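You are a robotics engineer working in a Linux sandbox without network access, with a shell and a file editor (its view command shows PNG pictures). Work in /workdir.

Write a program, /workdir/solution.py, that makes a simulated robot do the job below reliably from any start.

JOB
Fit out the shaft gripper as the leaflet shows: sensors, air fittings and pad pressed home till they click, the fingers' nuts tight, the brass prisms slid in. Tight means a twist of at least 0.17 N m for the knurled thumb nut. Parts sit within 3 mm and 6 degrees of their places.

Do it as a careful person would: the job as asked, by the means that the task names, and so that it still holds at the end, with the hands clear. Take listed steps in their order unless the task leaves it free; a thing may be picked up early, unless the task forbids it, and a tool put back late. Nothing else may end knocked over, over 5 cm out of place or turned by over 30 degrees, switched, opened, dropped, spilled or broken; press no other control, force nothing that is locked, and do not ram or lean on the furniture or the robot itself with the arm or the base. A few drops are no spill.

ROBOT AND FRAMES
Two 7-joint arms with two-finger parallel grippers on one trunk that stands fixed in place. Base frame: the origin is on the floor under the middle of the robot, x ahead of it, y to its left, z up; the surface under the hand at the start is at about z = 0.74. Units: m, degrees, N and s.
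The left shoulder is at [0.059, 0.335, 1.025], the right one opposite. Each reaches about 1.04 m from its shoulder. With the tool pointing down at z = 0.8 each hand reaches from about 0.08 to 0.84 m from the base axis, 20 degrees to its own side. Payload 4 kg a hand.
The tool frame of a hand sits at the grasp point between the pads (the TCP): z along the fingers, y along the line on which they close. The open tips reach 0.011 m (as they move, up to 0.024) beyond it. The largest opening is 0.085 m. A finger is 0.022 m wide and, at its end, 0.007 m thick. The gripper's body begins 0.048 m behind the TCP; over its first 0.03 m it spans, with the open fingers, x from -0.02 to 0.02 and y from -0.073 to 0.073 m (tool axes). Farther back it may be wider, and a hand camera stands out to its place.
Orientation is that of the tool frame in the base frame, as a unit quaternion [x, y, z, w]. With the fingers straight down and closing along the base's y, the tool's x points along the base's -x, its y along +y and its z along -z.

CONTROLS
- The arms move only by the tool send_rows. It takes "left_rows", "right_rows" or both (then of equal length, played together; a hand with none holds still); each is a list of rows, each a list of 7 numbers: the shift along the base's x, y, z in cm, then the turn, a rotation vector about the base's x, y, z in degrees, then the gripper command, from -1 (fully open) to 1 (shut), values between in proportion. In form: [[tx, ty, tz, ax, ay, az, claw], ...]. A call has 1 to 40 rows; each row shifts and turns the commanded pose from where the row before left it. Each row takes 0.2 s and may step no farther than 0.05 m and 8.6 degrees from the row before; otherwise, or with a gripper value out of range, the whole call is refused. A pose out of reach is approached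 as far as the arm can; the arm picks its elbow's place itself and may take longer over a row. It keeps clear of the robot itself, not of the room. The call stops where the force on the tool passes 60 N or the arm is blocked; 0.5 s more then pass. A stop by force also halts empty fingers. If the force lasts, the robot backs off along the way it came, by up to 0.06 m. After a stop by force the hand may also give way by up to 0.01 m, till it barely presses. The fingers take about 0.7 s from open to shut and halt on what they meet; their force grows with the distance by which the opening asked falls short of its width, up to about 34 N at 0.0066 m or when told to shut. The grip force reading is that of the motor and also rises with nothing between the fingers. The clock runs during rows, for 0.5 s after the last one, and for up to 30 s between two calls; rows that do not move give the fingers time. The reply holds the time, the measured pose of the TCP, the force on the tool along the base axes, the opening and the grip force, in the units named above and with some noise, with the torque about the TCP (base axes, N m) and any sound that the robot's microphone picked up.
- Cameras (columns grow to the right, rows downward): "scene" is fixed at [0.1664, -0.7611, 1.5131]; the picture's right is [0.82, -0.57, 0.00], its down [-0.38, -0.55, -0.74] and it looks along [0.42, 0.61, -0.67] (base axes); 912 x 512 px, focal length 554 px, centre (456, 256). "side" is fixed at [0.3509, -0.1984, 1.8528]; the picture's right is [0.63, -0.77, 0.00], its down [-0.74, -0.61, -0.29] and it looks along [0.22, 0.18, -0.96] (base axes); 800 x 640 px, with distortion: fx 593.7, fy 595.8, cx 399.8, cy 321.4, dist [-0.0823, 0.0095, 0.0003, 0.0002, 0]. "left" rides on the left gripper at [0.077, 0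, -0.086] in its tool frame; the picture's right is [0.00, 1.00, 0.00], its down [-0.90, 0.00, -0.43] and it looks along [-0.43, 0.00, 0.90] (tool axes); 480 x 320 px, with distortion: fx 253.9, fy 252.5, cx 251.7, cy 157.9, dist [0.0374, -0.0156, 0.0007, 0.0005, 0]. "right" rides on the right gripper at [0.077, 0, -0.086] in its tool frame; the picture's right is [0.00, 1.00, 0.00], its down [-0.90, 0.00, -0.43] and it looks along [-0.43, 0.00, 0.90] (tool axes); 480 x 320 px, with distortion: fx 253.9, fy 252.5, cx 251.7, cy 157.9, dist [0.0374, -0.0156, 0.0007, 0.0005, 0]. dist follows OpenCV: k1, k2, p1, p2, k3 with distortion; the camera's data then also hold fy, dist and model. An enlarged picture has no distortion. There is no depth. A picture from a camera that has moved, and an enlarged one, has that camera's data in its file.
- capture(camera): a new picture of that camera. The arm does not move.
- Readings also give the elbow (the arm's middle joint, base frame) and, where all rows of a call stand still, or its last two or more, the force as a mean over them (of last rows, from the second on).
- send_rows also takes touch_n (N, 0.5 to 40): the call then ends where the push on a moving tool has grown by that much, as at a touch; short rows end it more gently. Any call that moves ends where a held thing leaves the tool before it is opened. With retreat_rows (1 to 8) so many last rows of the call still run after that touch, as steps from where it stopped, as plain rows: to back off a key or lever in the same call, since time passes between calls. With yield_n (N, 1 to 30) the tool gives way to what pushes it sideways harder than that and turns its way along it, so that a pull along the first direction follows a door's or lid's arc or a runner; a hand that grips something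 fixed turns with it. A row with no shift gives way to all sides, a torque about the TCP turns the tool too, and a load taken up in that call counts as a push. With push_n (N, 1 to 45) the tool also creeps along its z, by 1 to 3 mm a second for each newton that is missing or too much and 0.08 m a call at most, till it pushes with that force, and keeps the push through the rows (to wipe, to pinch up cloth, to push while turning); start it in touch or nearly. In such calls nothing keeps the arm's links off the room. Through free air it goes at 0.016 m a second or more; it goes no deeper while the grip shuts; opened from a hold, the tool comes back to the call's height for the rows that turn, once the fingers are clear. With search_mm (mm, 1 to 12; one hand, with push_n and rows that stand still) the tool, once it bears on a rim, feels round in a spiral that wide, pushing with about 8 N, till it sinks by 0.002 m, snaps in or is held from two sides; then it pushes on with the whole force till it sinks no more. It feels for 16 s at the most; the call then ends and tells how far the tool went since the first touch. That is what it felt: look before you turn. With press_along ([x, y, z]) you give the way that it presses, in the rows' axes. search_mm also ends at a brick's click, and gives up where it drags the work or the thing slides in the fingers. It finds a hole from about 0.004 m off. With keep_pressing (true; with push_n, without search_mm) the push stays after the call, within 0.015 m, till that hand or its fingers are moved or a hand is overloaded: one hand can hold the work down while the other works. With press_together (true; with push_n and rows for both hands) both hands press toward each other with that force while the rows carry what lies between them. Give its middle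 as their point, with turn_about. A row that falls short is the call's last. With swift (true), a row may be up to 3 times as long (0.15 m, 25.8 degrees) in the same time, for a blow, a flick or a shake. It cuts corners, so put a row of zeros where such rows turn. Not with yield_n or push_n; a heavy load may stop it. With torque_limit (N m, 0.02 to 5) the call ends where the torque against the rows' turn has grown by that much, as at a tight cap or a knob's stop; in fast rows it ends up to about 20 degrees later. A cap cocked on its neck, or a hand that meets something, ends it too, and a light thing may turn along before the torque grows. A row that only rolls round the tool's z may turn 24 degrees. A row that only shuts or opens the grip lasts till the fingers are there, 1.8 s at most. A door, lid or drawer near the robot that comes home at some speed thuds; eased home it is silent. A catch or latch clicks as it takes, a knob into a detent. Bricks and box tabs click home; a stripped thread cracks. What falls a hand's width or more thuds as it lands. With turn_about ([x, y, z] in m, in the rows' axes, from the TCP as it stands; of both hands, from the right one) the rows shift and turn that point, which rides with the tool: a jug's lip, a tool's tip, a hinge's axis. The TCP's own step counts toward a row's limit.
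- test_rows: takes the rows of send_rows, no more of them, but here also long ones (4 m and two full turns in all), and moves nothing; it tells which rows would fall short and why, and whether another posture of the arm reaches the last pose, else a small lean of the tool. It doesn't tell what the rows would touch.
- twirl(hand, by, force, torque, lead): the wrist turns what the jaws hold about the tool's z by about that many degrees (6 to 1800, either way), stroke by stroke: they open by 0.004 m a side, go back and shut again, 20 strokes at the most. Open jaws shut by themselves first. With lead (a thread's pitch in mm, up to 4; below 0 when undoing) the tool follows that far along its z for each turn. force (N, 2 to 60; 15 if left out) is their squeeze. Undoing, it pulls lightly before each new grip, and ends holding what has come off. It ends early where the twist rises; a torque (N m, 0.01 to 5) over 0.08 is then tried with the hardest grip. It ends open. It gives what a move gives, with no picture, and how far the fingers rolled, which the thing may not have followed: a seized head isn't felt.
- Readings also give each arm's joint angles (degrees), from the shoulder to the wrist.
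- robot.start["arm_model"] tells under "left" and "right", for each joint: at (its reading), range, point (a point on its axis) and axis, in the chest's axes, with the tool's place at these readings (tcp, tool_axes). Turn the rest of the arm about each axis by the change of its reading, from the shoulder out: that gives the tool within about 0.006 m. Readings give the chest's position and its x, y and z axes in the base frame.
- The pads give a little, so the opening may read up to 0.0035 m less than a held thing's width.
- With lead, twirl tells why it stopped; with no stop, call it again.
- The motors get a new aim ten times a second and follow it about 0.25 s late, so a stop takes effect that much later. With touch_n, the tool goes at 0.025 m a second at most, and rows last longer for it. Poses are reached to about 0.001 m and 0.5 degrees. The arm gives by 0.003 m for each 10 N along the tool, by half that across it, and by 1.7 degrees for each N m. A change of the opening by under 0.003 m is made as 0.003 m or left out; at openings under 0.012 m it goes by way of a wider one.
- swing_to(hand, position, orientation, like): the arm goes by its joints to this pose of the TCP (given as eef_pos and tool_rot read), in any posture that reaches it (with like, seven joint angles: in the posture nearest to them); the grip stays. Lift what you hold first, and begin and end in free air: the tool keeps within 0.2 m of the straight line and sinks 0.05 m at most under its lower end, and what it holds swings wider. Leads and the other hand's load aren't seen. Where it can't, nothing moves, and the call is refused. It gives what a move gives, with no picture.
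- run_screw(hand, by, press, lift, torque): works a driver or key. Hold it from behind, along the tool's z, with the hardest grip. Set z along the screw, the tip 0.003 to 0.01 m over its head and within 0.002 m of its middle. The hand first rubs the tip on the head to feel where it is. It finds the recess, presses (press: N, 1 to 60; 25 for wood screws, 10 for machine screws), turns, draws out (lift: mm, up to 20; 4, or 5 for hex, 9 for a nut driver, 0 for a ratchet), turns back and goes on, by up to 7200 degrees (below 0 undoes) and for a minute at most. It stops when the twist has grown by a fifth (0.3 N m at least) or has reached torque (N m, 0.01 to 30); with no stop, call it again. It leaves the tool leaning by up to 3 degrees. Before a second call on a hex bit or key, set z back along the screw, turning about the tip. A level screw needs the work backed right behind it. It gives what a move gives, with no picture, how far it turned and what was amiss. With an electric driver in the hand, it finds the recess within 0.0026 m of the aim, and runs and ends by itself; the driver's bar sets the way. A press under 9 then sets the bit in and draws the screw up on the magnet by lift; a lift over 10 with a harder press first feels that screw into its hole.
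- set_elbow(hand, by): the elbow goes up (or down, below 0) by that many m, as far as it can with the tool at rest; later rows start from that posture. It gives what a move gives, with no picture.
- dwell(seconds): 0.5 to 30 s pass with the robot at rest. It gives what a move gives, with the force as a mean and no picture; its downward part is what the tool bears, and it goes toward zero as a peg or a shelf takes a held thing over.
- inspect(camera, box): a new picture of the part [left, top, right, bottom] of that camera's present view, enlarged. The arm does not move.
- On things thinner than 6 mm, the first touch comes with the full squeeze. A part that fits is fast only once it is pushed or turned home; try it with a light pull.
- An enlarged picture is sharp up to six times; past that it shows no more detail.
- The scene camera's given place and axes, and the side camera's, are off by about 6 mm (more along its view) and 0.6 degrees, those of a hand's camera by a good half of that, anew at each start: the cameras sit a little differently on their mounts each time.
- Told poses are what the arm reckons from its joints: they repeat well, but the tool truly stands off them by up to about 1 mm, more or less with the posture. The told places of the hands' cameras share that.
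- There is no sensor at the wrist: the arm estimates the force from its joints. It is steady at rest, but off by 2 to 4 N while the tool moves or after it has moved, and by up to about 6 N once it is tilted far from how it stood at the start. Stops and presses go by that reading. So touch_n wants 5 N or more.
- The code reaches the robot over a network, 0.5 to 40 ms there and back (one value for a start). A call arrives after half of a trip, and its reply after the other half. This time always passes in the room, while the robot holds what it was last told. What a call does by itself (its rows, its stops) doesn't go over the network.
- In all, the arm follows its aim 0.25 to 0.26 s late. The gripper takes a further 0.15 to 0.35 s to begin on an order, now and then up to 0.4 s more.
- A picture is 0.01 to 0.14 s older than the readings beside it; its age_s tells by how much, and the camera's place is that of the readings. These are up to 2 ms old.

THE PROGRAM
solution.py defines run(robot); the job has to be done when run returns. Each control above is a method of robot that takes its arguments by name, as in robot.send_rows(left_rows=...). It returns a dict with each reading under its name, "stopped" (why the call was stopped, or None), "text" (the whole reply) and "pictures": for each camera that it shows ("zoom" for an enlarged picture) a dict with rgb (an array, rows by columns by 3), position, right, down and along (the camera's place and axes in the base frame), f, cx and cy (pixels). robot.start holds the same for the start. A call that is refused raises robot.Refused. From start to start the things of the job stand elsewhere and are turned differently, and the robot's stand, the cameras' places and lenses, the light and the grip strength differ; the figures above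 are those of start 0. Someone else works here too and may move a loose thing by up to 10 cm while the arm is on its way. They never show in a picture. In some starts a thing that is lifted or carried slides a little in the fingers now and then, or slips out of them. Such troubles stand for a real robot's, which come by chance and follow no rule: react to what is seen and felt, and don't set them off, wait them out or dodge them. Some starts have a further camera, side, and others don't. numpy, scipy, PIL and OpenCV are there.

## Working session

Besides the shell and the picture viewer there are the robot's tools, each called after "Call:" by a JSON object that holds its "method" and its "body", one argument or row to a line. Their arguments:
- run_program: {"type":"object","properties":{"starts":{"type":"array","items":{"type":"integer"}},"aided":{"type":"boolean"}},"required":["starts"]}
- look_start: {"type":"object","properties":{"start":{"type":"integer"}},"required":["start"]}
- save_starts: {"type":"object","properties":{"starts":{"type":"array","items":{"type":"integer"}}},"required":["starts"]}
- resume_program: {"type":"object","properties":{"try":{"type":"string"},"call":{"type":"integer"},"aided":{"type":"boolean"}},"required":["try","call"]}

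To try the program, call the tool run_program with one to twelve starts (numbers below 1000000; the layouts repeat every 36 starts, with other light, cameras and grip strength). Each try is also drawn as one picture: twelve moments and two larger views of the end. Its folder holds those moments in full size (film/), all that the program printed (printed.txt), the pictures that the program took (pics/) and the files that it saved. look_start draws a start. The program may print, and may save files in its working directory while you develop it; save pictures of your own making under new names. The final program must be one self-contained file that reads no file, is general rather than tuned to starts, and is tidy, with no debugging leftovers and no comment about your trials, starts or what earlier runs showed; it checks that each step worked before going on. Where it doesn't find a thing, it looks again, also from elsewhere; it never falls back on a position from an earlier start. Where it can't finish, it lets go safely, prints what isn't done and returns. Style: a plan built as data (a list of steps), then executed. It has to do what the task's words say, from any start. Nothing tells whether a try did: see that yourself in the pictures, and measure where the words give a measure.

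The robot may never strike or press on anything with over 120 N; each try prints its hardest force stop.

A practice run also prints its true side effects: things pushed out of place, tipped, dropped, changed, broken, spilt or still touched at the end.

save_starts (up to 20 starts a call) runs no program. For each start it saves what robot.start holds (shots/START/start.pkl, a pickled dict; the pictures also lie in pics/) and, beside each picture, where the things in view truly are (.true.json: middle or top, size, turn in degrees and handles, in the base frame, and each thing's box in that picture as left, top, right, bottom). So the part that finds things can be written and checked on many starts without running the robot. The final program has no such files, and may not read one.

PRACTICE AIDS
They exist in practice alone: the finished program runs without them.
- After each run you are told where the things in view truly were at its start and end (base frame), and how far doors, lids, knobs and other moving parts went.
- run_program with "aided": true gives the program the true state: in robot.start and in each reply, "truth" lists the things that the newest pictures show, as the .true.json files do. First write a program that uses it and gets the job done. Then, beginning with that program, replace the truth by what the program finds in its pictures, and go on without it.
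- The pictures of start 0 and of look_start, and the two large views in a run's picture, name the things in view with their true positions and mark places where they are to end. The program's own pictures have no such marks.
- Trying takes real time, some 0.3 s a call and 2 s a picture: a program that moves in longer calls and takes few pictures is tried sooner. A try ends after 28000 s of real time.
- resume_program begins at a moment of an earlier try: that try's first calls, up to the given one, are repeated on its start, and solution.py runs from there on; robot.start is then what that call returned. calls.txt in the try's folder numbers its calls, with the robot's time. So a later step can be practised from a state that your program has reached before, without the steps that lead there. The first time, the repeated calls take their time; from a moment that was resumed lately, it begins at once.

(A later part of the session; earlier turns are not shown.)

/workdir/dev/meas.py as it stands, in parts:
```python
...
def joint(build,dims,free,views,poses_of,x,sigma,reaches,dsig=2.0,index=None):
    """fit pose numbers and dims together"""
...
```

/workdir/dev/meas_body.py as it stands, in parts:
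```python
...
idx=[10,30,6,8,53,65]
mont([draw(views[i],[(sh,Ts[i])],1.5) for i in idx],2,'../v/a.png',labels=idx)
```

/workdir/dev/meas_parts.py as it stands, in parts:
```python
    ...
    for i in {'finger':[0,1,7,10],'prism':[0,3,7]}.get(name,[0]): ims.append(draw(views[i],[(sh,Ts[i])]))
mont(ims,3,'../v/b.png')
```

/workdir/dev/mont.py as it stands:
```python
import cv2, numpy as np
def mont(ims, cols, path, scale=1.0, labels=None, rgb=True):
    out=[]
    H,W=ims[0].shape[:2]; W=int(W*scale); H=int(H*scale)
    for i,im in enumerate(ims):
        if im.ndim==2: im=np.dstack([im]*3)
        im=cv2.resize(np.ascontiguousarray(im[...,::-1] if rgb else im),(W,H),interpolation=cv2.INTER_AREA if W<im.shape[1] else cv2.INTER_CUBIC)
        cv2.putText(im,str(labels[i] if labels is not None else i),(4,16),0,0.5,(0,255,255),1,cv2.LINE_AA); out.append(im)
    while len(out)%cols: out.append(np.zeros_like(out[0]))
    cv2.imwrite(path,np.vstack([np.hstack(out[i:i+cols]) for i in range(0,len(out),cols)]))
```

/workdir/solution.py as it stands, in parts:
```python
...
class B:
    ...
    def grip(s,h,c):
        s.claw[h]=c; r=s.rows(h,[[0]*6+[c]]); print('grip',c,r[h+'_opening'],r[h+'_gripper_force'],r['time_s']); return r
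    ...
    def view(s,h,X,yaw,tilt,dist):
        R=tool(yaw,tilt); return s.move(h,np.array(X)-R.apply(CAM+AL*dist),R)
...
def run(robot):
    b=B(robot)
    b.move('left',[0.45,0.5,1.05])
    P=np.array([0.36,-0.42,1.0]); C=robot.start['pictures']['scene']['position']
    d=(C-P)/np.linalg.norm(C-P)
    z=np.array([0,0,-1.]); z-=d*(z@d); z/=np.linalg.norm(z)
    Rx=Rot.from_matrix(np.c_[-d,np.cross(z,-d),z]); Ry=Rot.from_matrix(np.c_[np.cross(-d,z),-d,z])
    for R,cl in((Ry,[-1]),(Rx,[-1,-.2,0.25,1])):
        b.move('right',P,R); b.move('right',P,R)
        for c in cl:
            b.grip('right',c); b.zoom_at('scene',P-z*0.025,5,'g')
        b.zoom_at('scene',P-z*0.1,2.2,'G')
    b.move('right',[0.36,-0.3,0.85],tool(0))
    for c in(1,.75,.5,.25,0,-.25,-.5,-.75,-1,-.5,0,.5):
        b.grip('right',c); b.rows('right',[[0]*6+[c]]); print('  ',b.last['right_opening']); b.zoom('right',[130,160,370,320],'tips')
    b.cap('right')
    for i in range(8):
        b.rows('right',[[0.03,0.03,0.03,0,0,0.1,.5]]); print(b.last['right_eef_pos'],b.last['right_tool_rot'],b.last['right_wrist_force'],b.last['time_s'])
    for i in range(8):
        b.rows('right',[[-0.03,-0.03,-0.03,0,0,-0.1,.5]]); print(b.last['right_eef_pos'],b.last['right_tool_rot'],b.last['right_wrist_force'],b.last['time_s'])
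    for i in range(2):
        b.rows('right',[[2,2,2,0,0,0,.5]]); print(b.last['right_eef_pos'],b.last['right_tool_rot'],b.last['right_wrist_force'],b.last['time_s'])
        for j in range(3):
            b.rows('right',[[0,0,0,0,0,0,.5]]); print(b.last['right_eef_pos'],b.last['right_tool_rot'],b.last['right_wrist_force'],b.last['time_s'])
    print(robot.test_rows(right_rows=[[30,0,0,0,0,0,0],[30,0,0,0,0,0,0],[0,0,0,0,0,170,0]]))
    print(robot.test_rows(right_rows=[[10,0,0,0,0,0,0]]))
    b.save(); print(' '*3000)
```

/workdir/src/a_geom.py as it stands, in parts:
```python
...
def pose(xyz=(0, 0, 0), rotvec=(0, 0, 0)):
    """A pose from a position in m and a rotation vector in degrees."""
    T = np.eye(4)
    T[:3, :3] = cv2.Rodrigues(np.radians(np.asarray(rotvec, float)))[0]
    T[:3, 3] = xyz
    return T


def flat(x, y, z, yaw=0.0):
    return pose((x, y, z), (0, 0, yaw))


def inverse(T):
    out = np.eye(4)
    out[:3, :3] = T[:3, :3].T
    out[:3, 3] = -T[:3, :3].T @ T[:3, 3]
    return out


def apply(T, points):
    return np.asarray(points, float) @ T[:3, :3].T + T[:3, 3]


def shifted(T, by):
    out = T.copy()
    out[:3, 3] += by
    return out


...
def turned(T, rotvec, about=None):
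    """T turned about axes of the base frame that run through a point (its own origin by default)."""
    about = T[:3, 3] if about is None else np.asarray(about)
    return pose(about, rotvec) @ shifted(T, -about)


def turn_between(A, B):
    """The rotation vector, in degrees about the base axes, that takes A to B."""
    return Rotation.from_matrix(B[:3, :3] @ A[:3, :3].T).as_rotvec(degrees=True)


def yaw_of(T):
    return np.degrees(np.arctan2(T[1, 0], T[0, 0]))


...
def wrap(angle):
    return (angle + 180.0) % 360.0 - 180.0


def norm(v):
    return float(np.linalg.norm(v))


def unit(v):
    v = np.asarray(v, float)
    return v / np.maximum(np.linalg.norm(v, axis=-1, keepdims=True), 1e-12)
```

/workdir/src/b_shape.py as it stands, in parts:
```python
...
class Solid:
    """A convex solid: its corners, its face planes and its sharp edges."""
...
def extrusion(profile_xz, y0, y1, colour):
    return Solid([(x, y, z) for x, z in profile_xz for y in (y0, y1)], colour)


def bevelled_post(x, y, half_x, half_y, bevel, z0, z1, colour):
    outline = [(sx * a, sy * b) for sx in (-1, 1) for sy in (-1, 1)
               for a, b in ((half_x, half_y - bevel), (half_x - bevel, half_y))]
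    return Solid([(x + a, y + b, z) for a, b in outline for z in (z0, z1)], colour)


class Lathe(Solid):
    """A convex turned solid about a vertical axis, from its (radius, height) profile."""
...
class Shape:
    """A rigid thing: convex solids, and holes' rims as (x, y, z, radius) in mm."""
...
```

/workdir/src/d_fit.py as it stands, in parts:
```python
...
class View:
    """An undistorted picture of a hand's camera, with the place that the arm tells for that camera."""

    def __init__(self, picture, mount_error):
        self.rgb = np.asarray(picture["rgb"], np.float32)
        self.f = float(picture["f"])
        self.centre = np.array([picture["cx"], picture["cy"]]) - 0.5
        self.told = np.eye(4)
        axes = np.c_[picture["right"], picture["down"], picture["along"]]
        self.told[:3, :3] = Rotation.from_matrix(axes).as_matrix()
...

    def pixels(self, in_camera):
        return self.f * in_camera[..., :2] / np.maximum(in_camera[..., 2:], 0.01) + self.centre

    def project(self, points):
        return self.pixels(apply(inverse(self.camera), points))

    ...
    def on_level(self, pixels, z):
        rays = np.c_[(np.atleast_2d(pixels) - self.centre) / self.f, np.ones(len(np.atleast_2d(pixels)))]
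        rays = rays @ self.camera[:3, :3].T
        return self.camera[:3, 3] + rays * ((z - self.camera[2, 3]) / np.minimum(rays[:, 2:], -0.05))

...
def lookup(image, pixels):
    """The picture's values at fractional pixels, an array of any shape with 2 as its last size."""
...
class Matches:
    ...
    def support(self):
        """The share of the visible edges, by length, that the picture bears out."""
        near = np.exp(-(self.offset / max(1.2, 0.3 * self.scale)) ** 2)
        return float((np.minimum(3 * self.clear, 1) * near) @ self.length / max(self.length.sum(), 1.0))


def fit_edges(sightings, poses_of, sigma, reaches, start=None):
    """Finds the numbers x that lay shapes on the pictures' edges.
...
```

```bash
cd /workdir/dev; grep -v "^ *$" ../runs/007_start0/printed.txt | cut -c1-900 | tail -n 10; python3 - <<'EOF'
from meas import *
L=pickle.load(open('../runs/007_start0/log.pkl','rb'))
ims=[]
for i,ax,rng in [(1,0,.26),(6,1,.26),(2,1,.11),(4,1,.11)]:
    l=L[i]; v=View(l[2],np.eye(4)); T=np.eye(4); T[:3,:3]=Rotation.from_quat(l[3]['right_tool_rot']).as_matrix(); T[:3,3]=l[3]['right_eef_pos']
    N=650; span=rng+.05
    a,z=np.meshgrid(np.linspace(-span/2,span/2,N),np.linspace(-rng,.05,N)); P=np.zeros((N,N,3)); P[...,ax]=a; P[...,2]=z
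    im=(255*(lookup(v.rgb,v.project(apply(T,P.reshape(-1,3))).reshape(N,N,2))/255)**.6).astype(np.uint8)
    st=0.02 if rng>.2 else .01
    for k in np.arange(-30,30)*st:
        u=int((k+span/2)/span*N); w=int((k+rng)/span*N)
        if 0<=u<N: im[::4,u]=(255,255,0); cv2.putText(im,str(round(k*1000)),(u-8,N-5),0,.35,(255,0,0))
        if 0<=w<N: im[w,::4]=(255,255,0); cv2.putText(im,str(round(k*1000)),(0,w),0,.35,(255,0,0))
    ims.append(im)
mont(ims,2,'../v/a.png')
mont([L[i][2]['rgb'] for i in (7,9,11,13,15,19)],3,'../v/b.png')
EOF
```

```text
[0.3798, -0.2797, 0.8697] [-0.002, 1.0, -0.003, -0.001] [0.9, -2.0, 1.0] 53.0
[0.3794, -0.2798, 0.8694] [-0.002, 1.0, -0.002, -0.001] [0.6, -2.3, 1.2] 53.8
[0.3795, -0.2798, 0.8694] [-0.002, 1.0, -0.002, -0.001] [0.7, -2.3, 1.3] 54.5
[0.3795, -0.2798, 0.8694] [-0.002, 1.0, -0.002, -0.001] [1.0, -2.2, 1.2] 55.2
[0.3995, -0.26, 0.89] [-0.002, 1.0, -0.002, -0.001] [1.2, -0.8, 0.2] 55.9
[0.3994, -0.2601, 0.8897] [-0.002, 1.0, -0.002, -0.001] [1.0, -0.8, 0.3] 56.6
[0.3994, -0.2602, 0.8897] [-0.002, 1.0, -0.002, -0.001] [1.0, -0.7, 0.4] 57.4
[0.3995, -0.2601, 0.8897] [-0.002, 1.0, -0.002, -0.001] [1.2, -0.8, 0.3] 58.1
{'stopped': None, 'text': 'right hand would fall short: row 2, 3 (row 2: joint 4, 7 at its end (1 is at the shoulder); short by 0.23 m and 0.0 degrees; no clear posture reaches the last pose from here)', 'right hand would fall short': 'row 2, 3 (row 2: joint 4, 7 at its end (1 is at the shoulder); short by 0.23 m and 0.0 degrees; no clear posture reaches the last pose from here)', 'truth': [{'name': 'gripper finger', 'centre': [0.447, 0.243, 0.776], 'size': [0.078, 0.03, 0.072], 'yaw': 25.0, 'tilt': 0, 'foot_top_z': [0.74, 0.812]}, {'name': 'prism insert', 'centre': [0.528, -0.458, 0.758], 'size': [0.025, 0.03, 0.036],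 'yaw': -56.0, 'tilt': 0, 'foot_top_z': [0.74, 0.776]}, {'name': 'gripper finger', 'centre': [0.622, 0.179, 0.776], 'size': [0.078, 0.03, 0.072], 'yaw': -156.0, 'tilt': 0, 'foot_top_z': [0.74, 0.812]}, {'name': 'prism insert', 'centre': [0.477, -0.393, 0.758], 'size': [0.02
{'stopped': None, 'text': 'every row is in reach', 'every row is in reach': '', 'truth': [{'name': 'gripper finger', 'centre': [0.447, 0.243, 0.776], 'size': [0.078, 0.03, 0.072], 'yaw': 25.0, 'tilt': 0, 'foot_top_z': [0.74, 0.812]}, {'name': 'prism insert', 'centre': [0.528, -0.458, 0.758], 'size': [0.025, 0.03, 0.036], 'yaw': -56.0, 'tilt': 0, 'foot_top_z': [0.74, 0.776]}, {'name': 'gripper finger', 'centre': [0.622, 0.179, 0.776], 'size': [0.078, 0.03, 0.072], 'yaw': -156.0, 'tilt': 0, 'foot_top_z': [0.74, 0.812]}, {'name': 'prism insert', 'centre': [0.477, -0.393, 0.758], 'size': [0.025, 0.03, 0.036], 'yaw': -92.0, 'tilt': 0, 'foot_top_z': [0.74, 0.776]}, {'name': 'gripper finger', 'centre': [0.548, 0.062, 0.776], 'size': [0.078, 0.03, 0.072], 'yaw': -110.0, 'tilt': 0, 'foot_top_z': [0.74, 0.812]}, {'name': 'prism insert', 'centre': [0.543, -0.529, 0.758], 'size': [0.025, 0.03, 0.036
```

View /workdir/v/a.png

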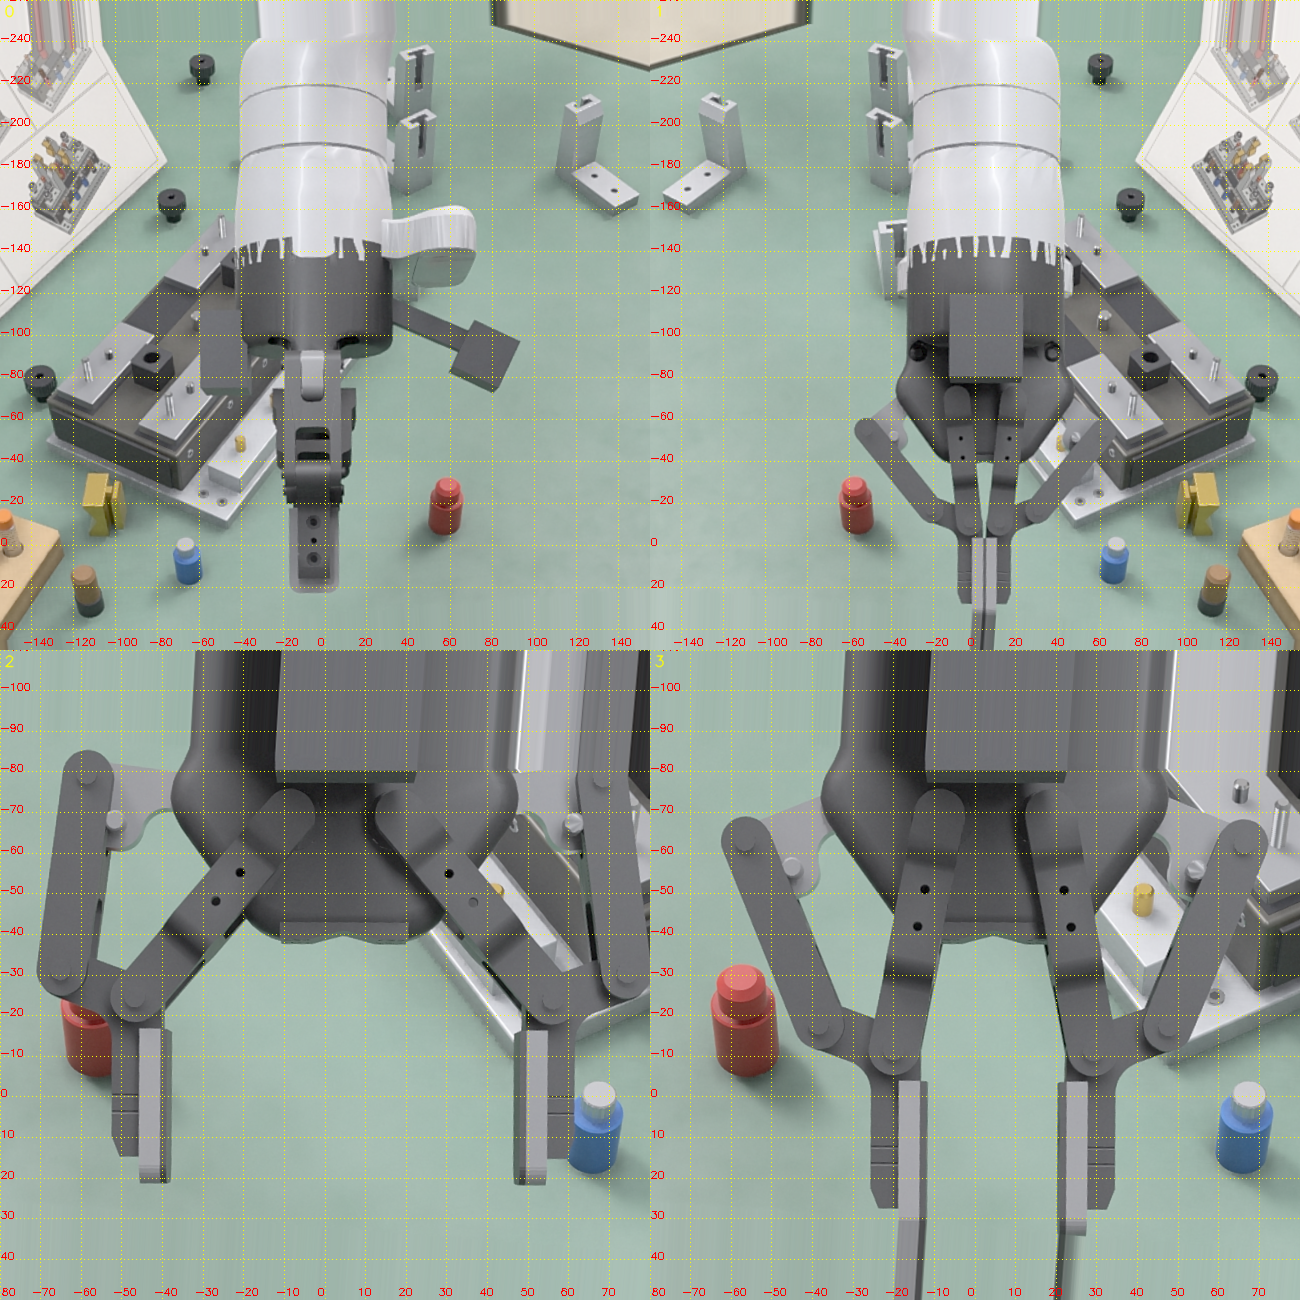

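View /workdir/v/b.png

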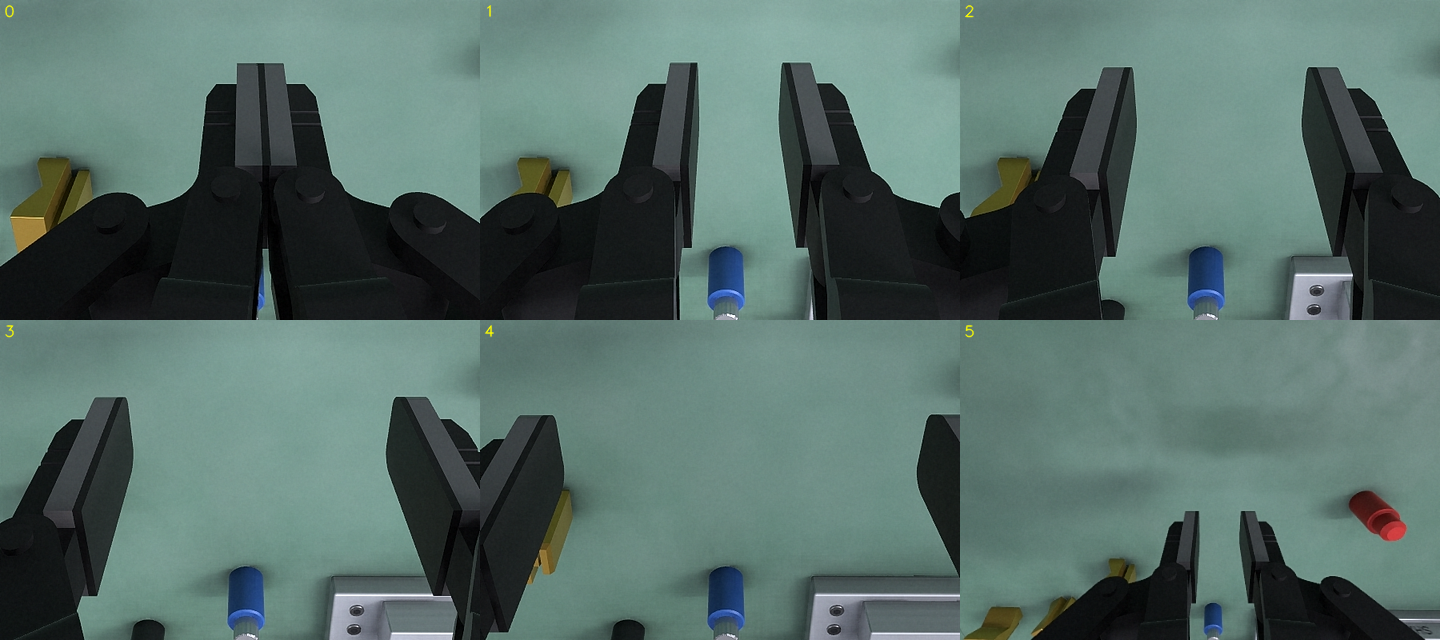

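```bash
cd /workdir/dev; export OMP_NUM_THREADS=1 OPENBLAS_NUM_THREADS=1; python3 - <<'EOF'
from meas import *
import json,glob
def toolT(d,h):
    T=np.eye(4); T[:3,:3]=Rotation.from_quat(d[h+'_tool_rot']).as_matrix(); T[:3,3]=d[h+'_eef_pos']; return T
M=[]
for s in range(36):
    d=pickle.load(open(f'../shots/{s}/start.pkl','rb'))
    for h in('left','right'): M.append(inverse(toolT(d,h))@View(d['pictures'][h],np.eye(4)).told)
M=np.array(M); print(np.round(M.mean(0),5),np.round(M.std(0),5)); MOUNT=M.mean(0)
T=[t for f in glob.glob('../shots/*/pics/*.true.json') for t in json.load(open(f))['things']]
for n in sorted({t['name'] for t in T}):
    c=np.array([t['centre'] for t in T if t['name']==n]); print(n,c.min(0),c.max(0),{tuple(t['size']) for t in T if t['name']==n},{t['tilt'] for t in T if t['name']==n})
L=pickle.load(open('../runs/007_start0/log.pkl','rb'))[8:19]
HE=pose([-.00401,-.00255,.00091],[.076,-.026,.033])
def tip(w): return -32.6+np.sqrt(57.5**2-(w/2-5.7)**2)
def pad(d):
    globals().update(d)
    return Shape([Solid([(s*x,y,z) for s in(-1,1) for y in(0,th) for x,z in((hx,-ln),(hx,-c),(hx-c*.29,-c*.29),(hx-c,0))],'k')])
d=dict(hx=11,th=6.6,ln=37.5,c=3)
views=[View(l[2],HE) for l in L for s in(0,1)]; W=[l[3]['right_opening']*1000 for l in L]
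def f(x):
    out=[]
    for i,w in enumerate(W):
        for s in(0,180): out.append(inverse(MOUNT@HE)@pose(x[:3],x[3:6])@flat(0,0,0,s)@pose((0,w/2*MM+x[6+3*i],tip(w)*MM+x[7+3*i]),(x[8+3*i],0,0)))
    return out
sigma=[.0005,.0005,.00001,.01,.01,.3]+[.001,.001,1]*len(W); x=np.zeros(len(sigma))
x=joint(pad,d,[],views,f,x,sigma,[2,1.5,1]); x=joint(pad,d,['th','ln','c'],views,f,x,sigma,[1,.7,.5,.4],dsig=.5)
print(np.round(x[:3]*1000,2),x[3:6]); print(np.c_[W,np.round(x[6:].reshape(-1,3)*[1000,1000,1],2)])
EOF
```

```text
[[ 9.0000e-05 -9.0270e-01 -4.3027e-01  7.6830e-02]
 [ 1.0000e+00  1.0000e-05  1.8000e-04  3.6000e-04]
 [-1.6000e-04 -4.3027e-01  9.0270e-01 -8.5860e-02]
 [ 0.0000e+00  0.0000e+00  0.0000e+00  1.0000e+00]] [[0.00115 0.00049 0.00102 0.00092]
 [0.      0.00106 0.00093 0.00087]
 [0.00082 0.00102 0.00049 0.00024]
 [0.      0.      0.      0.     ]]
air silencer [ 0.35  -0.486  0.76 ] [ 0.816 -0.001  0.76 ] {(0.019, 0.019, 0.041)} {0}
gripper finger [ 0.33  -0.109  0.776] [0.91  0.643 0.776] {(0.078, 0.03, 0.072)} {0}
knurled thumb nut [ 0.327 -0.211  0.752] [0.939 0.545 0.752] {(0.025, 0.025, 0.024)} {0}
prism insert [ 0.314 -0.539  0.758] [0.887 0.252 0.758] {(0.025, 0.03, 0.036)} {0}
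proximity sensor [ 0.557 -0.441  0.775] [ 0.802 -0.091  0.775] {(0.012, 0.012, 0.054)} {0}
throttle valve [ 0.407 -0.587  0.758] [0.91  0.257 0.758] {(0.019, 0.019, 0.036)} {0}
support 0.787 
support 0.803 th=6.62 ln=37.41 c=3.42
[-0.34  0.43  0.  ] [ 0.00822544 -0.00075778 -0.0195112 ]
[[ 1.08e+01  1.20e-01  5.00e-02 -8.00e-02]
 [ 2.09e+01  6.00e-02  4.00e-02 -1.00e-02]
 [ 3.21e+01 -3.00e-02  1.00e-01 -1.00e-02]
 [ 4.28e+01  1.20e-01  4.00e-02 -0.00e+00]
 [ 5.28e+01  1.30e-01  5.00e-02 -0.00e+00]
 [ 6.40e+01  3.00e-02  1.10e-01  1.00e-02]
 [ 7.48e+01  1.40e-01  3.00e-02  1.00e-02]
 [ 8.48e+01  1.40e-01  2.00e-02  1.00e-02]
 [ 6.40e+01  3.00e-02  1.10e-01  0.00e+00]
 [ 4.28e+01  1.10e-01  4.00e-02 -0.00e+00]
 [ 2.09e+01  4.00e-02  5.00e-02 -1.00e-02]]
```

```bash
cd /workdir/dev; python3 - <<'EOF'
from meas import *
np.set_printoptions(suppress=True,linewidth=200)
def toolT(d,h):
    T=np.eye(4); T[:3,:3]=Rotation.from_quat(d[h+'_tool_rot']).as_matrix(); T[:3,3]=d[h+'_eef_pos']; return T
L=pickle.load(open('../runs/005_start0/log.pkl','rb'))
for h in('left','right'):
    M=np.array([inverse(toolT(l[3],h))@View(l[2],np.eye(4)).told for l in L if l[1]==h]); print(np.round(M.mean(0)[:3],5),np.round(M.std(0)[:3,3],5))
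for s in range(5):
    d=pickle.load(open(f'../shots/{s}/start.pkl','rb'))
    print([np.round((inverse(toolT(d,h))@View(d['pictures'][h],np.eye(4)).told)[:3,3]*1000,1) for h in('left','right')])
EOF
```

```text
[[ 0.00037 -0.90259 -0.43049  0.07673]
 [ 1.       0.00048 -0.00016  0.00026]
 [ 0.00035 -0.43049  0.90259 -0.08568]] [0.00041 0.00071 0.00024]
[[ 0.00059 -0.90242 -0.43085  0.07735]
 [ 1.       0.00033  0.00067 -0.00006]
 [-0.00046 -0.43085  0.90242 -0.08604]] [0.00095 0.00135 0.00027]
[array([ 77.2,   0.5, -85.8]), array([ 77.3,   1.6, -86.1])]
[array([ 76.2,  -0.4, -86. ]), array([ 76.1,  -1.2, -86.2])]
[array([ 77.9,  -0.1, -85.7]), array([ 78.9,  -0.1, -85.9])]
[array([ 77.7,  -0.3, -85.4]), array([ 78.5,  -0.1, -86. ])]
[array([ 77.5,  -0.1, -86.1]), array([ 77.9,   0.7, -86.3])]
```

```bash
cd /workdir/dev; python3 - <<'EOF'
from meas import *
np.set_printoptions(suppress=True,linewidth=200)
def toolT(d,h):
    T=np.eye(4); T[:3,:3]=Rotation.from_quat(d[h+'_tool_rot']).as_matrix(); T[:3,3]=d[h+'_eef_pos']; return T
MOUNT=pose((.077,0,-.086),(0,-25.5,0))@flat(0,0,0,90)
L=pickle.load(open('../runs/004_start0/log.pkl','rb'))[:50:5]+pickle.load(open('../runs/005_start0/log.pkl','rb'))[::4]
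for l in L:
    h=l[1]; A=toolT(l[3],h); B=View(l[2],np.eye(4)).told@inverse(MOUNT)
    print(h,np.round(A[:3,3],2),round(yaw_of(A)),np.round((B-A)[:3,3]*1000,1),np.round(turn_between(A,B),2))
EOF
```

```text
right [ 0.61 -0.13  1.  ] 180 [-0.   1.6  0.1] [ 0.06 -0.06  0.05]
right [ 0.63 -0.12  0.9 ] -180 [-0.2  1.5 -0.1] [-0.04 -0.1   0.01]
right [ 0.62 -0.1   0.93] 135 [-0.4  1.4 -0.2] [-0.01 -0.07  0.08]
right [ 0.64 -0.07  0.97] 90 [-0.1  1.2 -0.1] [-0.03 -0.01  0.02]
right [ 0.65 -0.15  1.  ] 90 [-0.2  1.5 -0.4] [-0.09 -0.08  0.06]
right [ 0.68 -0.09  0.96] 45 [-0.6  1.4 -0.1] [ 0.06 -0.1  -0.03]
right [ 0.68 -0.12  0.93] 0 [-0.4  1.5 -0.3] [-0.09 -0.04  0.08]
right [ 0.61 -0.12  0.9 ] 0 [-0.5  1.4 -0.1] [-0.05 -0.01  0.06]
right [ 0.68 -0.15  0.96] -45 [-0.5  1.5 -0. ] [-0.11 -0.07  0.01]
right [ 0.65 -0.17  0.97] -90 [-0.7  1.7 -0.2] [-0.09 -0.04  0.02]
left [ 0.61 -0.1   0.94] -180 [-0.1  0.5 -0. ] [-0.02 -0.05 -0.01]
left [ 0.61 -0.1   0.94] -169 [-0.2  0.7 -0.2] [-0.04 -0.03 -0.03]
left [ 0.61 -0.11  0.94] -165 [-0.3  0.8 -0.2] [-0.08 -0.1   0.06]
left [ 0.62 -0.1   0.94] -141 [-0.3  0.7 -0.7] [-0.   -0.05  0.01]
left [ 0.59 -0.1   0.92] 0 [-0.5  0.6 -0.5] [ 0.03 -0.05  0.03]
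left [ 0.66 -0.07  0.95] 37 [-0.4  0.5 -0.4] [-0.01 -0.11 -0.01]
left [0.45 0.25 0.86] 25 [-0.6  0.3 -0.7] [-0.04 -0.14  0.02]
left [0.45 0.24 0.86] -65 [-0.6  0.6 -0.5] [ 0.04 -0.09 -0.01]
left [0.42 0.23 0.86] -155 [-0.4  0.8  0. ] [-0.02 -0.02  0.05]
left [0.73 0.12 0.85] -155 [-0.3  0.9 -0.1] [-0.   -0.01  0.04]
right [ 0.47 -0.39  0.84] 170 [-0.2  1.3  0.2] [ 0.02 -0.04  0.03]
right [ 0.48 -0.39  0.83] -45 [-0.6  1.8 -0.1] [-0.05 -0.13  0.1 ]
right [ 0.72 -0.53  0.84] 170 [-0.2  1.4  0.2] [-0.   -0.01  0.02]
right [ 0.73 -0.39  0.86] 170 [-0.5  1.7  0.2] [-0.05 -0.06  0.01]
right [ 0.78 -0.4   0.83] 0 [-0.4  1.4 -0.1] [-0.05 -0.1   0.09]
right [ 0.64 -0.41  0.86] 45 [-0.3  1.5 -0.3] [-0.05 -0.06  0.06]
right [ 0.38 -0.16  0.84] 90 [-0.4  1.6 -0.2] [-0.02 -0.18 -0.04]
```

```bash
cd /workdir/dev; export OMP_NUM_THREADS=1 OPENBLAS_NUM_THREADS=1; cat > ../src/c_kit.py <<'EOF'


# ---------------------------------------------------------------- the kit and the robot's jaws (mm)

# The body's frame: origin on the bench under the middle pin, x away from the air nipples, y along the slides.
ROW, STUD, DOWEL, SOCKET, NIPPLE = 36.0, 93.0, 67.0, 62.0, -82.0
DECK_TOP, SLIDE_TOP, MANIFOLD_TOP = 51.0, 60.0, 30.0
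CORNERS = [(1, 1), (1, -1), (-1, 1), (-1, -1)]


def make_body():
    solids = [box(-99.2, 61.8, -125.5, 125.5, 0, 11.7, "metal"),
              box(-95.4, -68.6, -99.4, 99.4, 11.7, MANIFOLD_TOP, "metal"),
              box(-57.7, 57.7, -118.5, 118.5, 11.7, DECK_TOP, "black"),
              Lathe([(4.8, DECK_TOP), (4.8, 64.8), (3.8, 65.9)], "metal", sides=12)]
    for side in (-1, 1):
        solids.append(bevelled_post(0, side * SOCKET, 11.6, 11.6, 1.2, DECK_TOP, 74.5, "black"))
        solids += [Lathe([(3.9, MANIFOLD_TOP), (3.9, 41), (2.8, 42.1)], "brass", NIPPLE, side * y, 12)
                   for y in (25, 75)]
    for sx, sy in CORNERS:
        solids += [box(sx * 20.4, sx * 51.55, sy * 30.35, sy * 111.6, DECK_TOP, SLIDE_TOP, "metal"),
                   Lathe([(3, SLIDE_TOP), (3, 81), (1.8, 82)], "metal", sx * ROW, sy * STUD, 12),
                   Lathe([(2.95, SLIDE_TOP), (2.95, 68.3), (1.9, 69.4)], "metal", sx * ROW, sy * DOWEL, 12)]
    return Shape(solids, [(0, side * SOCKET, 74.5, 7.05) for side in (-1, 1)], spacing=2.0)


def make_finger():
    solids = [box(-38.75, 38.75, -14.8, 14.8, 0, 12.1, "metal"),
              box(18.8, 38.75, -14.8, 14.8, 12.1, 36.2, "metal"),
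              extrusion([(18.8, 36.2), (28.8, 36.2), (28.8, 72), (25.1, 72), (18.8, 62.2)], -14.8, 14.8, "metal")]
    for side in (-1, 1):
        solids += [box(28.8, 38.75, side * 9.4, side * 14.8, 36.2, 72, "metal"),
                   box(35.05, 38.75, side * 4.4, side * 9.4, 36.2, 72, "metal")]
    return Shape(solids, [(-22, 0, 12.1, 3.35), (3.9, 0, 12.1, 3.35)], spacing=1.2)


def make_prism():
    def tapered(xs, half, xs_end):
        return Solid([(x, s * half, z) for x in xs for s in (-1, 1) for z in (2.5, 33.5)]
                     + [(x, s * (half - 1.2), z) for x in xs_end for s in (-1, 1) for z in (0, 36)], "brass")

    return Shape([extrusion([(-2.1, 0), (12.3, 0), (12.3, 4.5), (4.35, 18), (-2.1, 18)], -14.8, 14.8, "brass"),
                  extrusion([(-2.1, 36), (12.3, 36), (12.3, 31.5), (4.35, 18), (-2.1, 18)], -14.8, 14.8, "brass"),
                  tapered((-12.2, -6.8), 9, (-11, -8)), tapered((-8, -2.1), 4, (-8, -2.1))])


def make_jaw():
    """One pad of the robot's gripper: origin at the tip of its face, y outward."""
    outline = ((11, -37.5), (11, -3.4), (10, -1), (7.6, 0))
    return Shape([Solid([(s * x, y, z) for s in (-1, 1) for y in (0, 6.6) for x, z in outline], "black")], spacing=1.5)


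BODY = make_body()
FINGER = make_finger()
PRISM = make_prism()
PAD = Shape([Lathe([(12, 0), (12, 29)], "red"), Lathe([(9, 29), (9, 41), (6, 44)], "red")])
SENSOR = Shape([Lathe([(5.2, 0), (6, 0.8), (6, 44.8)], "steel"), Lathe([(6, 44.8), (6, 53.3), (5.3, 54)], "orange")],
               [(0, 0, 44.8, 6)])
VALVE = Shape([Lathe([(9.5, 0), (9.5, 25)], "blue"), Lathe([(5.7, 25), (5.7, 36)], "steel")])
SILENCER = Shape([Lathe([(9.5, 0), (9.5, 15.1)], "black"), Lathe([(8.5, 15.1), (8.5, 38), (6.5, 41)], "brown")])
NUT = Shape([Lathe([(6.8, 0), (6.8, 13)], "black"), Lathe([(12.3, 13), (12.3, 24)], "black")], [(0, 0, 24, 4.05)])
HOLDER = Shape([bevelled_post(0, 0, 54, 24, 3.5, 0, 23.5, "wood")], [(s * 28, 0, 23.5, 7.5) for s in (-1, 1)], 1.5)
JAW = make_jaw()
JAW_WITH_LINKS = Shape(JAW.solids + [
    box(-7.5, 7.5, 6.6, 13.2, -40, -6, "black", False),
    Solid([(s * x, y, z) for s in (-1, 1)
           for x, y, z in ((13.5, 1, -38), (13.5, 14, -37), (13.5, 31, -46), (20, 1, -62), (20, 38, -62),
                           (20, -8, -100), (20, 50, -100))], "black", False)], spacing=5.0)

CAMERA_MOUNT = pose((0.077, 0, -0.086), (0, -25.5, 0)) @ flat(0, 0, 0, 90)
WIDEST = 0.0853


def tip_depth(opening):
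    """How far the jaws' tips reach beyond the TCP."""
    return np.sqrt(0.0575 ** 2 - (opening / 2 - 0.0057) ** 2) - 0.0327


def jaw_poses(opening):
    return [flat(0, 0, 0, yaw) @ pose((0, opening / 2 + 0.1 * MM, tip_depth(opening))) for yaw in (0, 180)]
EOF
python3 - <<'EOF'
from meas import *
t=time.time(); exec(open('../src/c_kit.py').read()); print(time.time()-t)
np.set_printoptions(suppress=True,linewidth=200)
def toolT(d,h):
    T=np.eye(4); T[:3,:3]=Rotation.from_quat(d[h+'_tool_rot']).as_matrix(); T[:3,3]=d[h+'_eef_pos']; return T
A=pickle.load(open('../runs/004_start0/log.pkl','rb'))[:50:5]; Bq=pickle.load(open('../runs/005_start0/log.pkl','rb'))[:21:3]
for L in (A,Bq):
  for mode in(0,1):
    h=L[0][1]; views=[View(l[2],np.eye(4)) for l in L]
    for v,l in zip(views,L):
        if mode: v.told=v.camera=toolT(l[3],h)@CAMERA_MOUNT
        v.covers=[(JAW_WITH_LINKS,v.told@inverse(CAMERA_MOUNT)@J) for J in jaw_poses(.0853)]
    f=lambda x:[inverse(shifted(v.told,x[10+3*i:13+3*i])@pose(x[:3],x[3:6]))@flat(.6306+x[6],-.1281+x[7],.74+x[8],x[9]) for i,v in enumerate(views)]
    t=time.time()
    x,M=fit_edges([(v,BODY,()) for v in views],f,[.004]*3+[.4]*3+[.01,.01,.003,3]+[.0003]*3*len(views),[8,6,4,3,2,1,.7,.5])
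    print(h,mode,np.round(x[:10]*([1000]*3+[1]*3+[1000]*3+[1]),2),np.round(x[10:].reshape(-1,3).std(0)*1000,2),np.mean([m.support() for m in M]),time.time()-t)
EOF
```

```text
0.5146832466125488
right 0 [-3.96 -2.28  0.65  0.13 -0.03  0.18  0.16  0.09  0.07 -0.08] [0.12 0.16 0.17] 0.7857997144980062 3.17862606048584
right 1 [-3.9  -1.97  0.16  0.13 -0.01  0.15  0.37 -1.32  0.84 -0.07] [0.15 0.16 0.23] 0.7851062402711206 2.7185542583465576
left 0 [-0.4  -0.19 -3.48 -0.3  -0.03  0.07  0.05 -1.01 -1.01 -0.1 ] [0.07 0.13 0.1 ] 0.793091653418476 2.4254727363586426
left 1 [-0.32  0.03 -3.71 -0.3  -0.04  0.03  0.17 -1.64 -0.37 -0.08] [0.08 0.15 0.11] 0.7907349122100253 2.1702585220336914
```

```bash
cd /workdir/src; cat > f_hand.py <<'EOF'


# ---------------------------------------------------------------- one arm with its camera

DOWN = pose(rotvec=(0, 180, 0))
SHOULDER = np.array([0.059, 0.335, 1.025])
ROW_SHIFT, ROW_TURN, MOST_ROWS = 0.04, 8.0, 38
WRIST_LIMIT = 182.0


class Trouble(Exception):
    """An attempt at a step did not work out."""


def pointing_down(x, y, z, yaw=0.0):
    """A tool pose with the jaws straight down; at yaw 0 the camera looks away from the robot."""
    return flat(x, y, z, yaw) @ DOWN


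def lean_and_yaw(T):
    """Splits a tool pose into a lean from straight down (a rotation vector) and a yaw."""
    axis = np.cross((0, 0, -1), T[:3, 2])
    lean = unit(axis) * np.degrees(np.arctan2(norm(axis), -T[2, 2]))
    return lean, yaw_of(pose(rotvec=-lean) @ T @ DOWN)


class Hand:
    def __init__(self, robot, name):
        self.robot, self.name = robot, name
        self.side = 1 if name == "left" else -1
        self.shoulder = SHOULDER * (1, self.side, 1)
        self.lens = robot.start["pictures"][name]
        self.mount_error = np.eye(4)
        self.claw = -1.0
        self.read(robot.start)

    def read(self, reply):
        self.pose = pose(reply[self.name + "_eef_pos"])
        self.pose[:3, :3] = Rotation.from_quat(reply[self.name + "_tool_rot"]).as_matrix()
        self.opening = reply[self.name + "_opening"]
        self.force = np.array(reply[self.name + "_wrist_force"])
        self.wrist = reply[self.name + "_joint angles"][6]
        return reply

    @property
    def camera_in_tool(self):
        return CAMERA_MOUNT @ self.mount_error

    # -- moving

    def send(self, steps, **options):
        """Plays steps of (shift in m, turn in degrees) with the present grip."""
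        rows = [[float(v) for v in (*(np.array(s[:3]) * 100), *s[3:], self.claw)] for s in steps]
        return self.read(self.robot.send_rows(**{self.name + "_rows": rows}, **options))

    def hold_still(self, rows=2, **options):
        return self.send([np.zeros(6)] * rows, **options)

    def bearing(self, T):
        return self.side * np.degrees(np.arctan2(T[1, 3] - self.shoulder[1], T[0, 3] - self.shoulder[0]))

    def wrist_at(self, T):
        """About how the last joint stands at a pose."""
        return wrap(178 + self.bearing(T) - self.side * lean_and_yaw(T)[1])

    def stretch(self, T):
        """The distance from the shoulder to the wrist at a pose."""
        return norm(apply(T, (0, 0, -0.31)) - self.shoulder)

    def steps_through(self, goals, pace):
        """Rows through the goals, turning the way round that the last joint allows."""
        steps, here, wrist = [], self.pose, self.wrist
        for goal in goals:
            (lean0, yaw0), (lean1, yaw1) = lean_and_yaw(here), lean_and_yaw(goal)
            wrist += self.bearing(goal) - self.bearing(here)
            turn = min((wrap(yaw1 - yaw0) + k * 360 for k in (-1, 0, 1)),
                       key=lambda t: abs(t) + 30 * max(abs(wrist - self.side * t) - WRIST_LIMIT, 0))
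            wrist = np.clip(wrist - self.side * turn, -175, 175)
            start, way = here[:3, 3], goal[:3, 3] - here[:3, 3]
            n = int(np.ceil(max(norm(way) / pace, np.hypot(turn, norm(lean1 - lean0)) * 1.02 / ROW_TURN, 1)))
            for s in np.arange(1, n + 1) / n:
                there = turned(pointing_down(*(start + s * way), yaw0 + s * turn), lean0 + s * (lean1 - lean0))
                step = np.r_[there[:3, 3] - here[:3, 3], turn_between(here, there)]
                pieces = int(np.ceil(norm(step[3:]) / 8.5)) or 1
                steps += [step / pieces] * pieces
                here = there
        return steps

    def move(self, *goals, pace=ROW_SHIFT):
        steps = self.steps_through(goals, pace)
        while steps:
            now, steps = steps[:MOST_ROWS], steps[MOST_ROWS:]
            reply = self.send(now + ([] if steps else [np.zeros(6)] * 2))
            if reply["stopped"]:
                raise Trouble(f"the {self.name} arm stopped: {reply['stopped']}")

    def miss(self, goal):
        return norm(goal[:3, 3] - self.pose[:3, 3]), norm(turn_between(self.pose, goal))

    def set_opening(self, opening):
        self.claw = float(np.clip(1 - 2 * opening / WIDEST, -1, 1))
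        return self.hold_still(1)

    # -- looking

    def look(self, points=None, margin=0.0):
        """A picture enlarged round points of the base frame; with none, the whole view."""
        height, width = self.lens["rgb"].shape[:2]
        size = np.array([width, height], float)
        middle, half = size / 2, size / 2
        if points is not None:
            seen = apply(inverse(self.pose @ self.camera_in_tool), np.atleast_2d(points))
            depth = np.maximum(seen[:, 2:], 0.03)
            pixels = self.lens["f"] * seen[:, :2] / depth + (self.lens["cx"], self.lens["cy"])
            rim = self.lens["f"] * margin / depth
            low, high = (pixels - rim).min(0), (pixels + rim).max(0)
            half = size / 2 * np.clip(((high - low) / size).max(), 1 / 6, 1)
            middle = np.clip((low + high) / 2, half, size - half)
        frame = [int(round(v)) for v in (*(middle - half), *(middle + half))]
        picture = self.robot.inspect(camera=self.name, box=frame)["pictures"]["zoom"]
        return View(picture, self.pose, self.camera_in_tool, self.opening)
EOF
python3 - <<'EOF'
s=open('d_fit.py').read()
a=s.index('    """An undistorted picture'); b=s.index('    def pixels')
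s=s[:a]+'''    """An undistorted picture of a hand's camera, with the tool's pose and the jaws' opening at that time."""

    def __init__(self, picture, tool, camera_in_tool, opening):
        self.rgb = np.asarray(picture["rgb"], np.float32)
        self.f = float(picture["f"])
        self.centre = np.array([picture["cx"], picture["cy"]]) - 0.5
        self.tool, self.opening = tool, opening
        self.camera = tool @ camera_in_tool
        self.covers = [(JAW_WITH_LINKS, tool @ jaw) for jaw in jaw_poses(opening)]
        self._blurred = {}

'''+s[b:]
open('d_fit.py','w').write(s)
EOF
cd ..; cat > dev/t1.py <<'EOF'

import pickle
LOG=[]
_look=Hand.look
def look(self,*a,**k):
    v=_look(self,*a,**k); LOG.append((self.name,dict(rgb=v.rgb.astype(np.uint8),f=v.f,cx=v.centre[0]+.5,cy=v.centre[1]+.5),v.tool,v.opening)); return v
Hand.look=look
def run(robot):
    H=[Hand(robot,n) for n in('left','right')]
    H[1].move(pointing_down(.40,-.45,1.06,-15))
    for h in H:
        for x,y,z,r in[(.42,.12,1.06,0),(.68,.12,1.02,0),(.68,.45,1.02,10),(.40,.45,1.06,15)]:
            g=pointing_down(x,y*h.side,z,r*h.side); h.move(g); v=h.look(); print(h.miss(g),h.wrist,v.f,v.centre)
            for u in(120,360):
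                for w in(80,200): h.look(v.on_level(np.array([[u-118.,w],[u+118,w]]),.74))
    pickle.dump(LOG,open('log.pkl','wb')); print(' '*3000)
EOF
cat src/[a-f]_*.py dev/t1.py > solution.py
```

```text
(no output)
```

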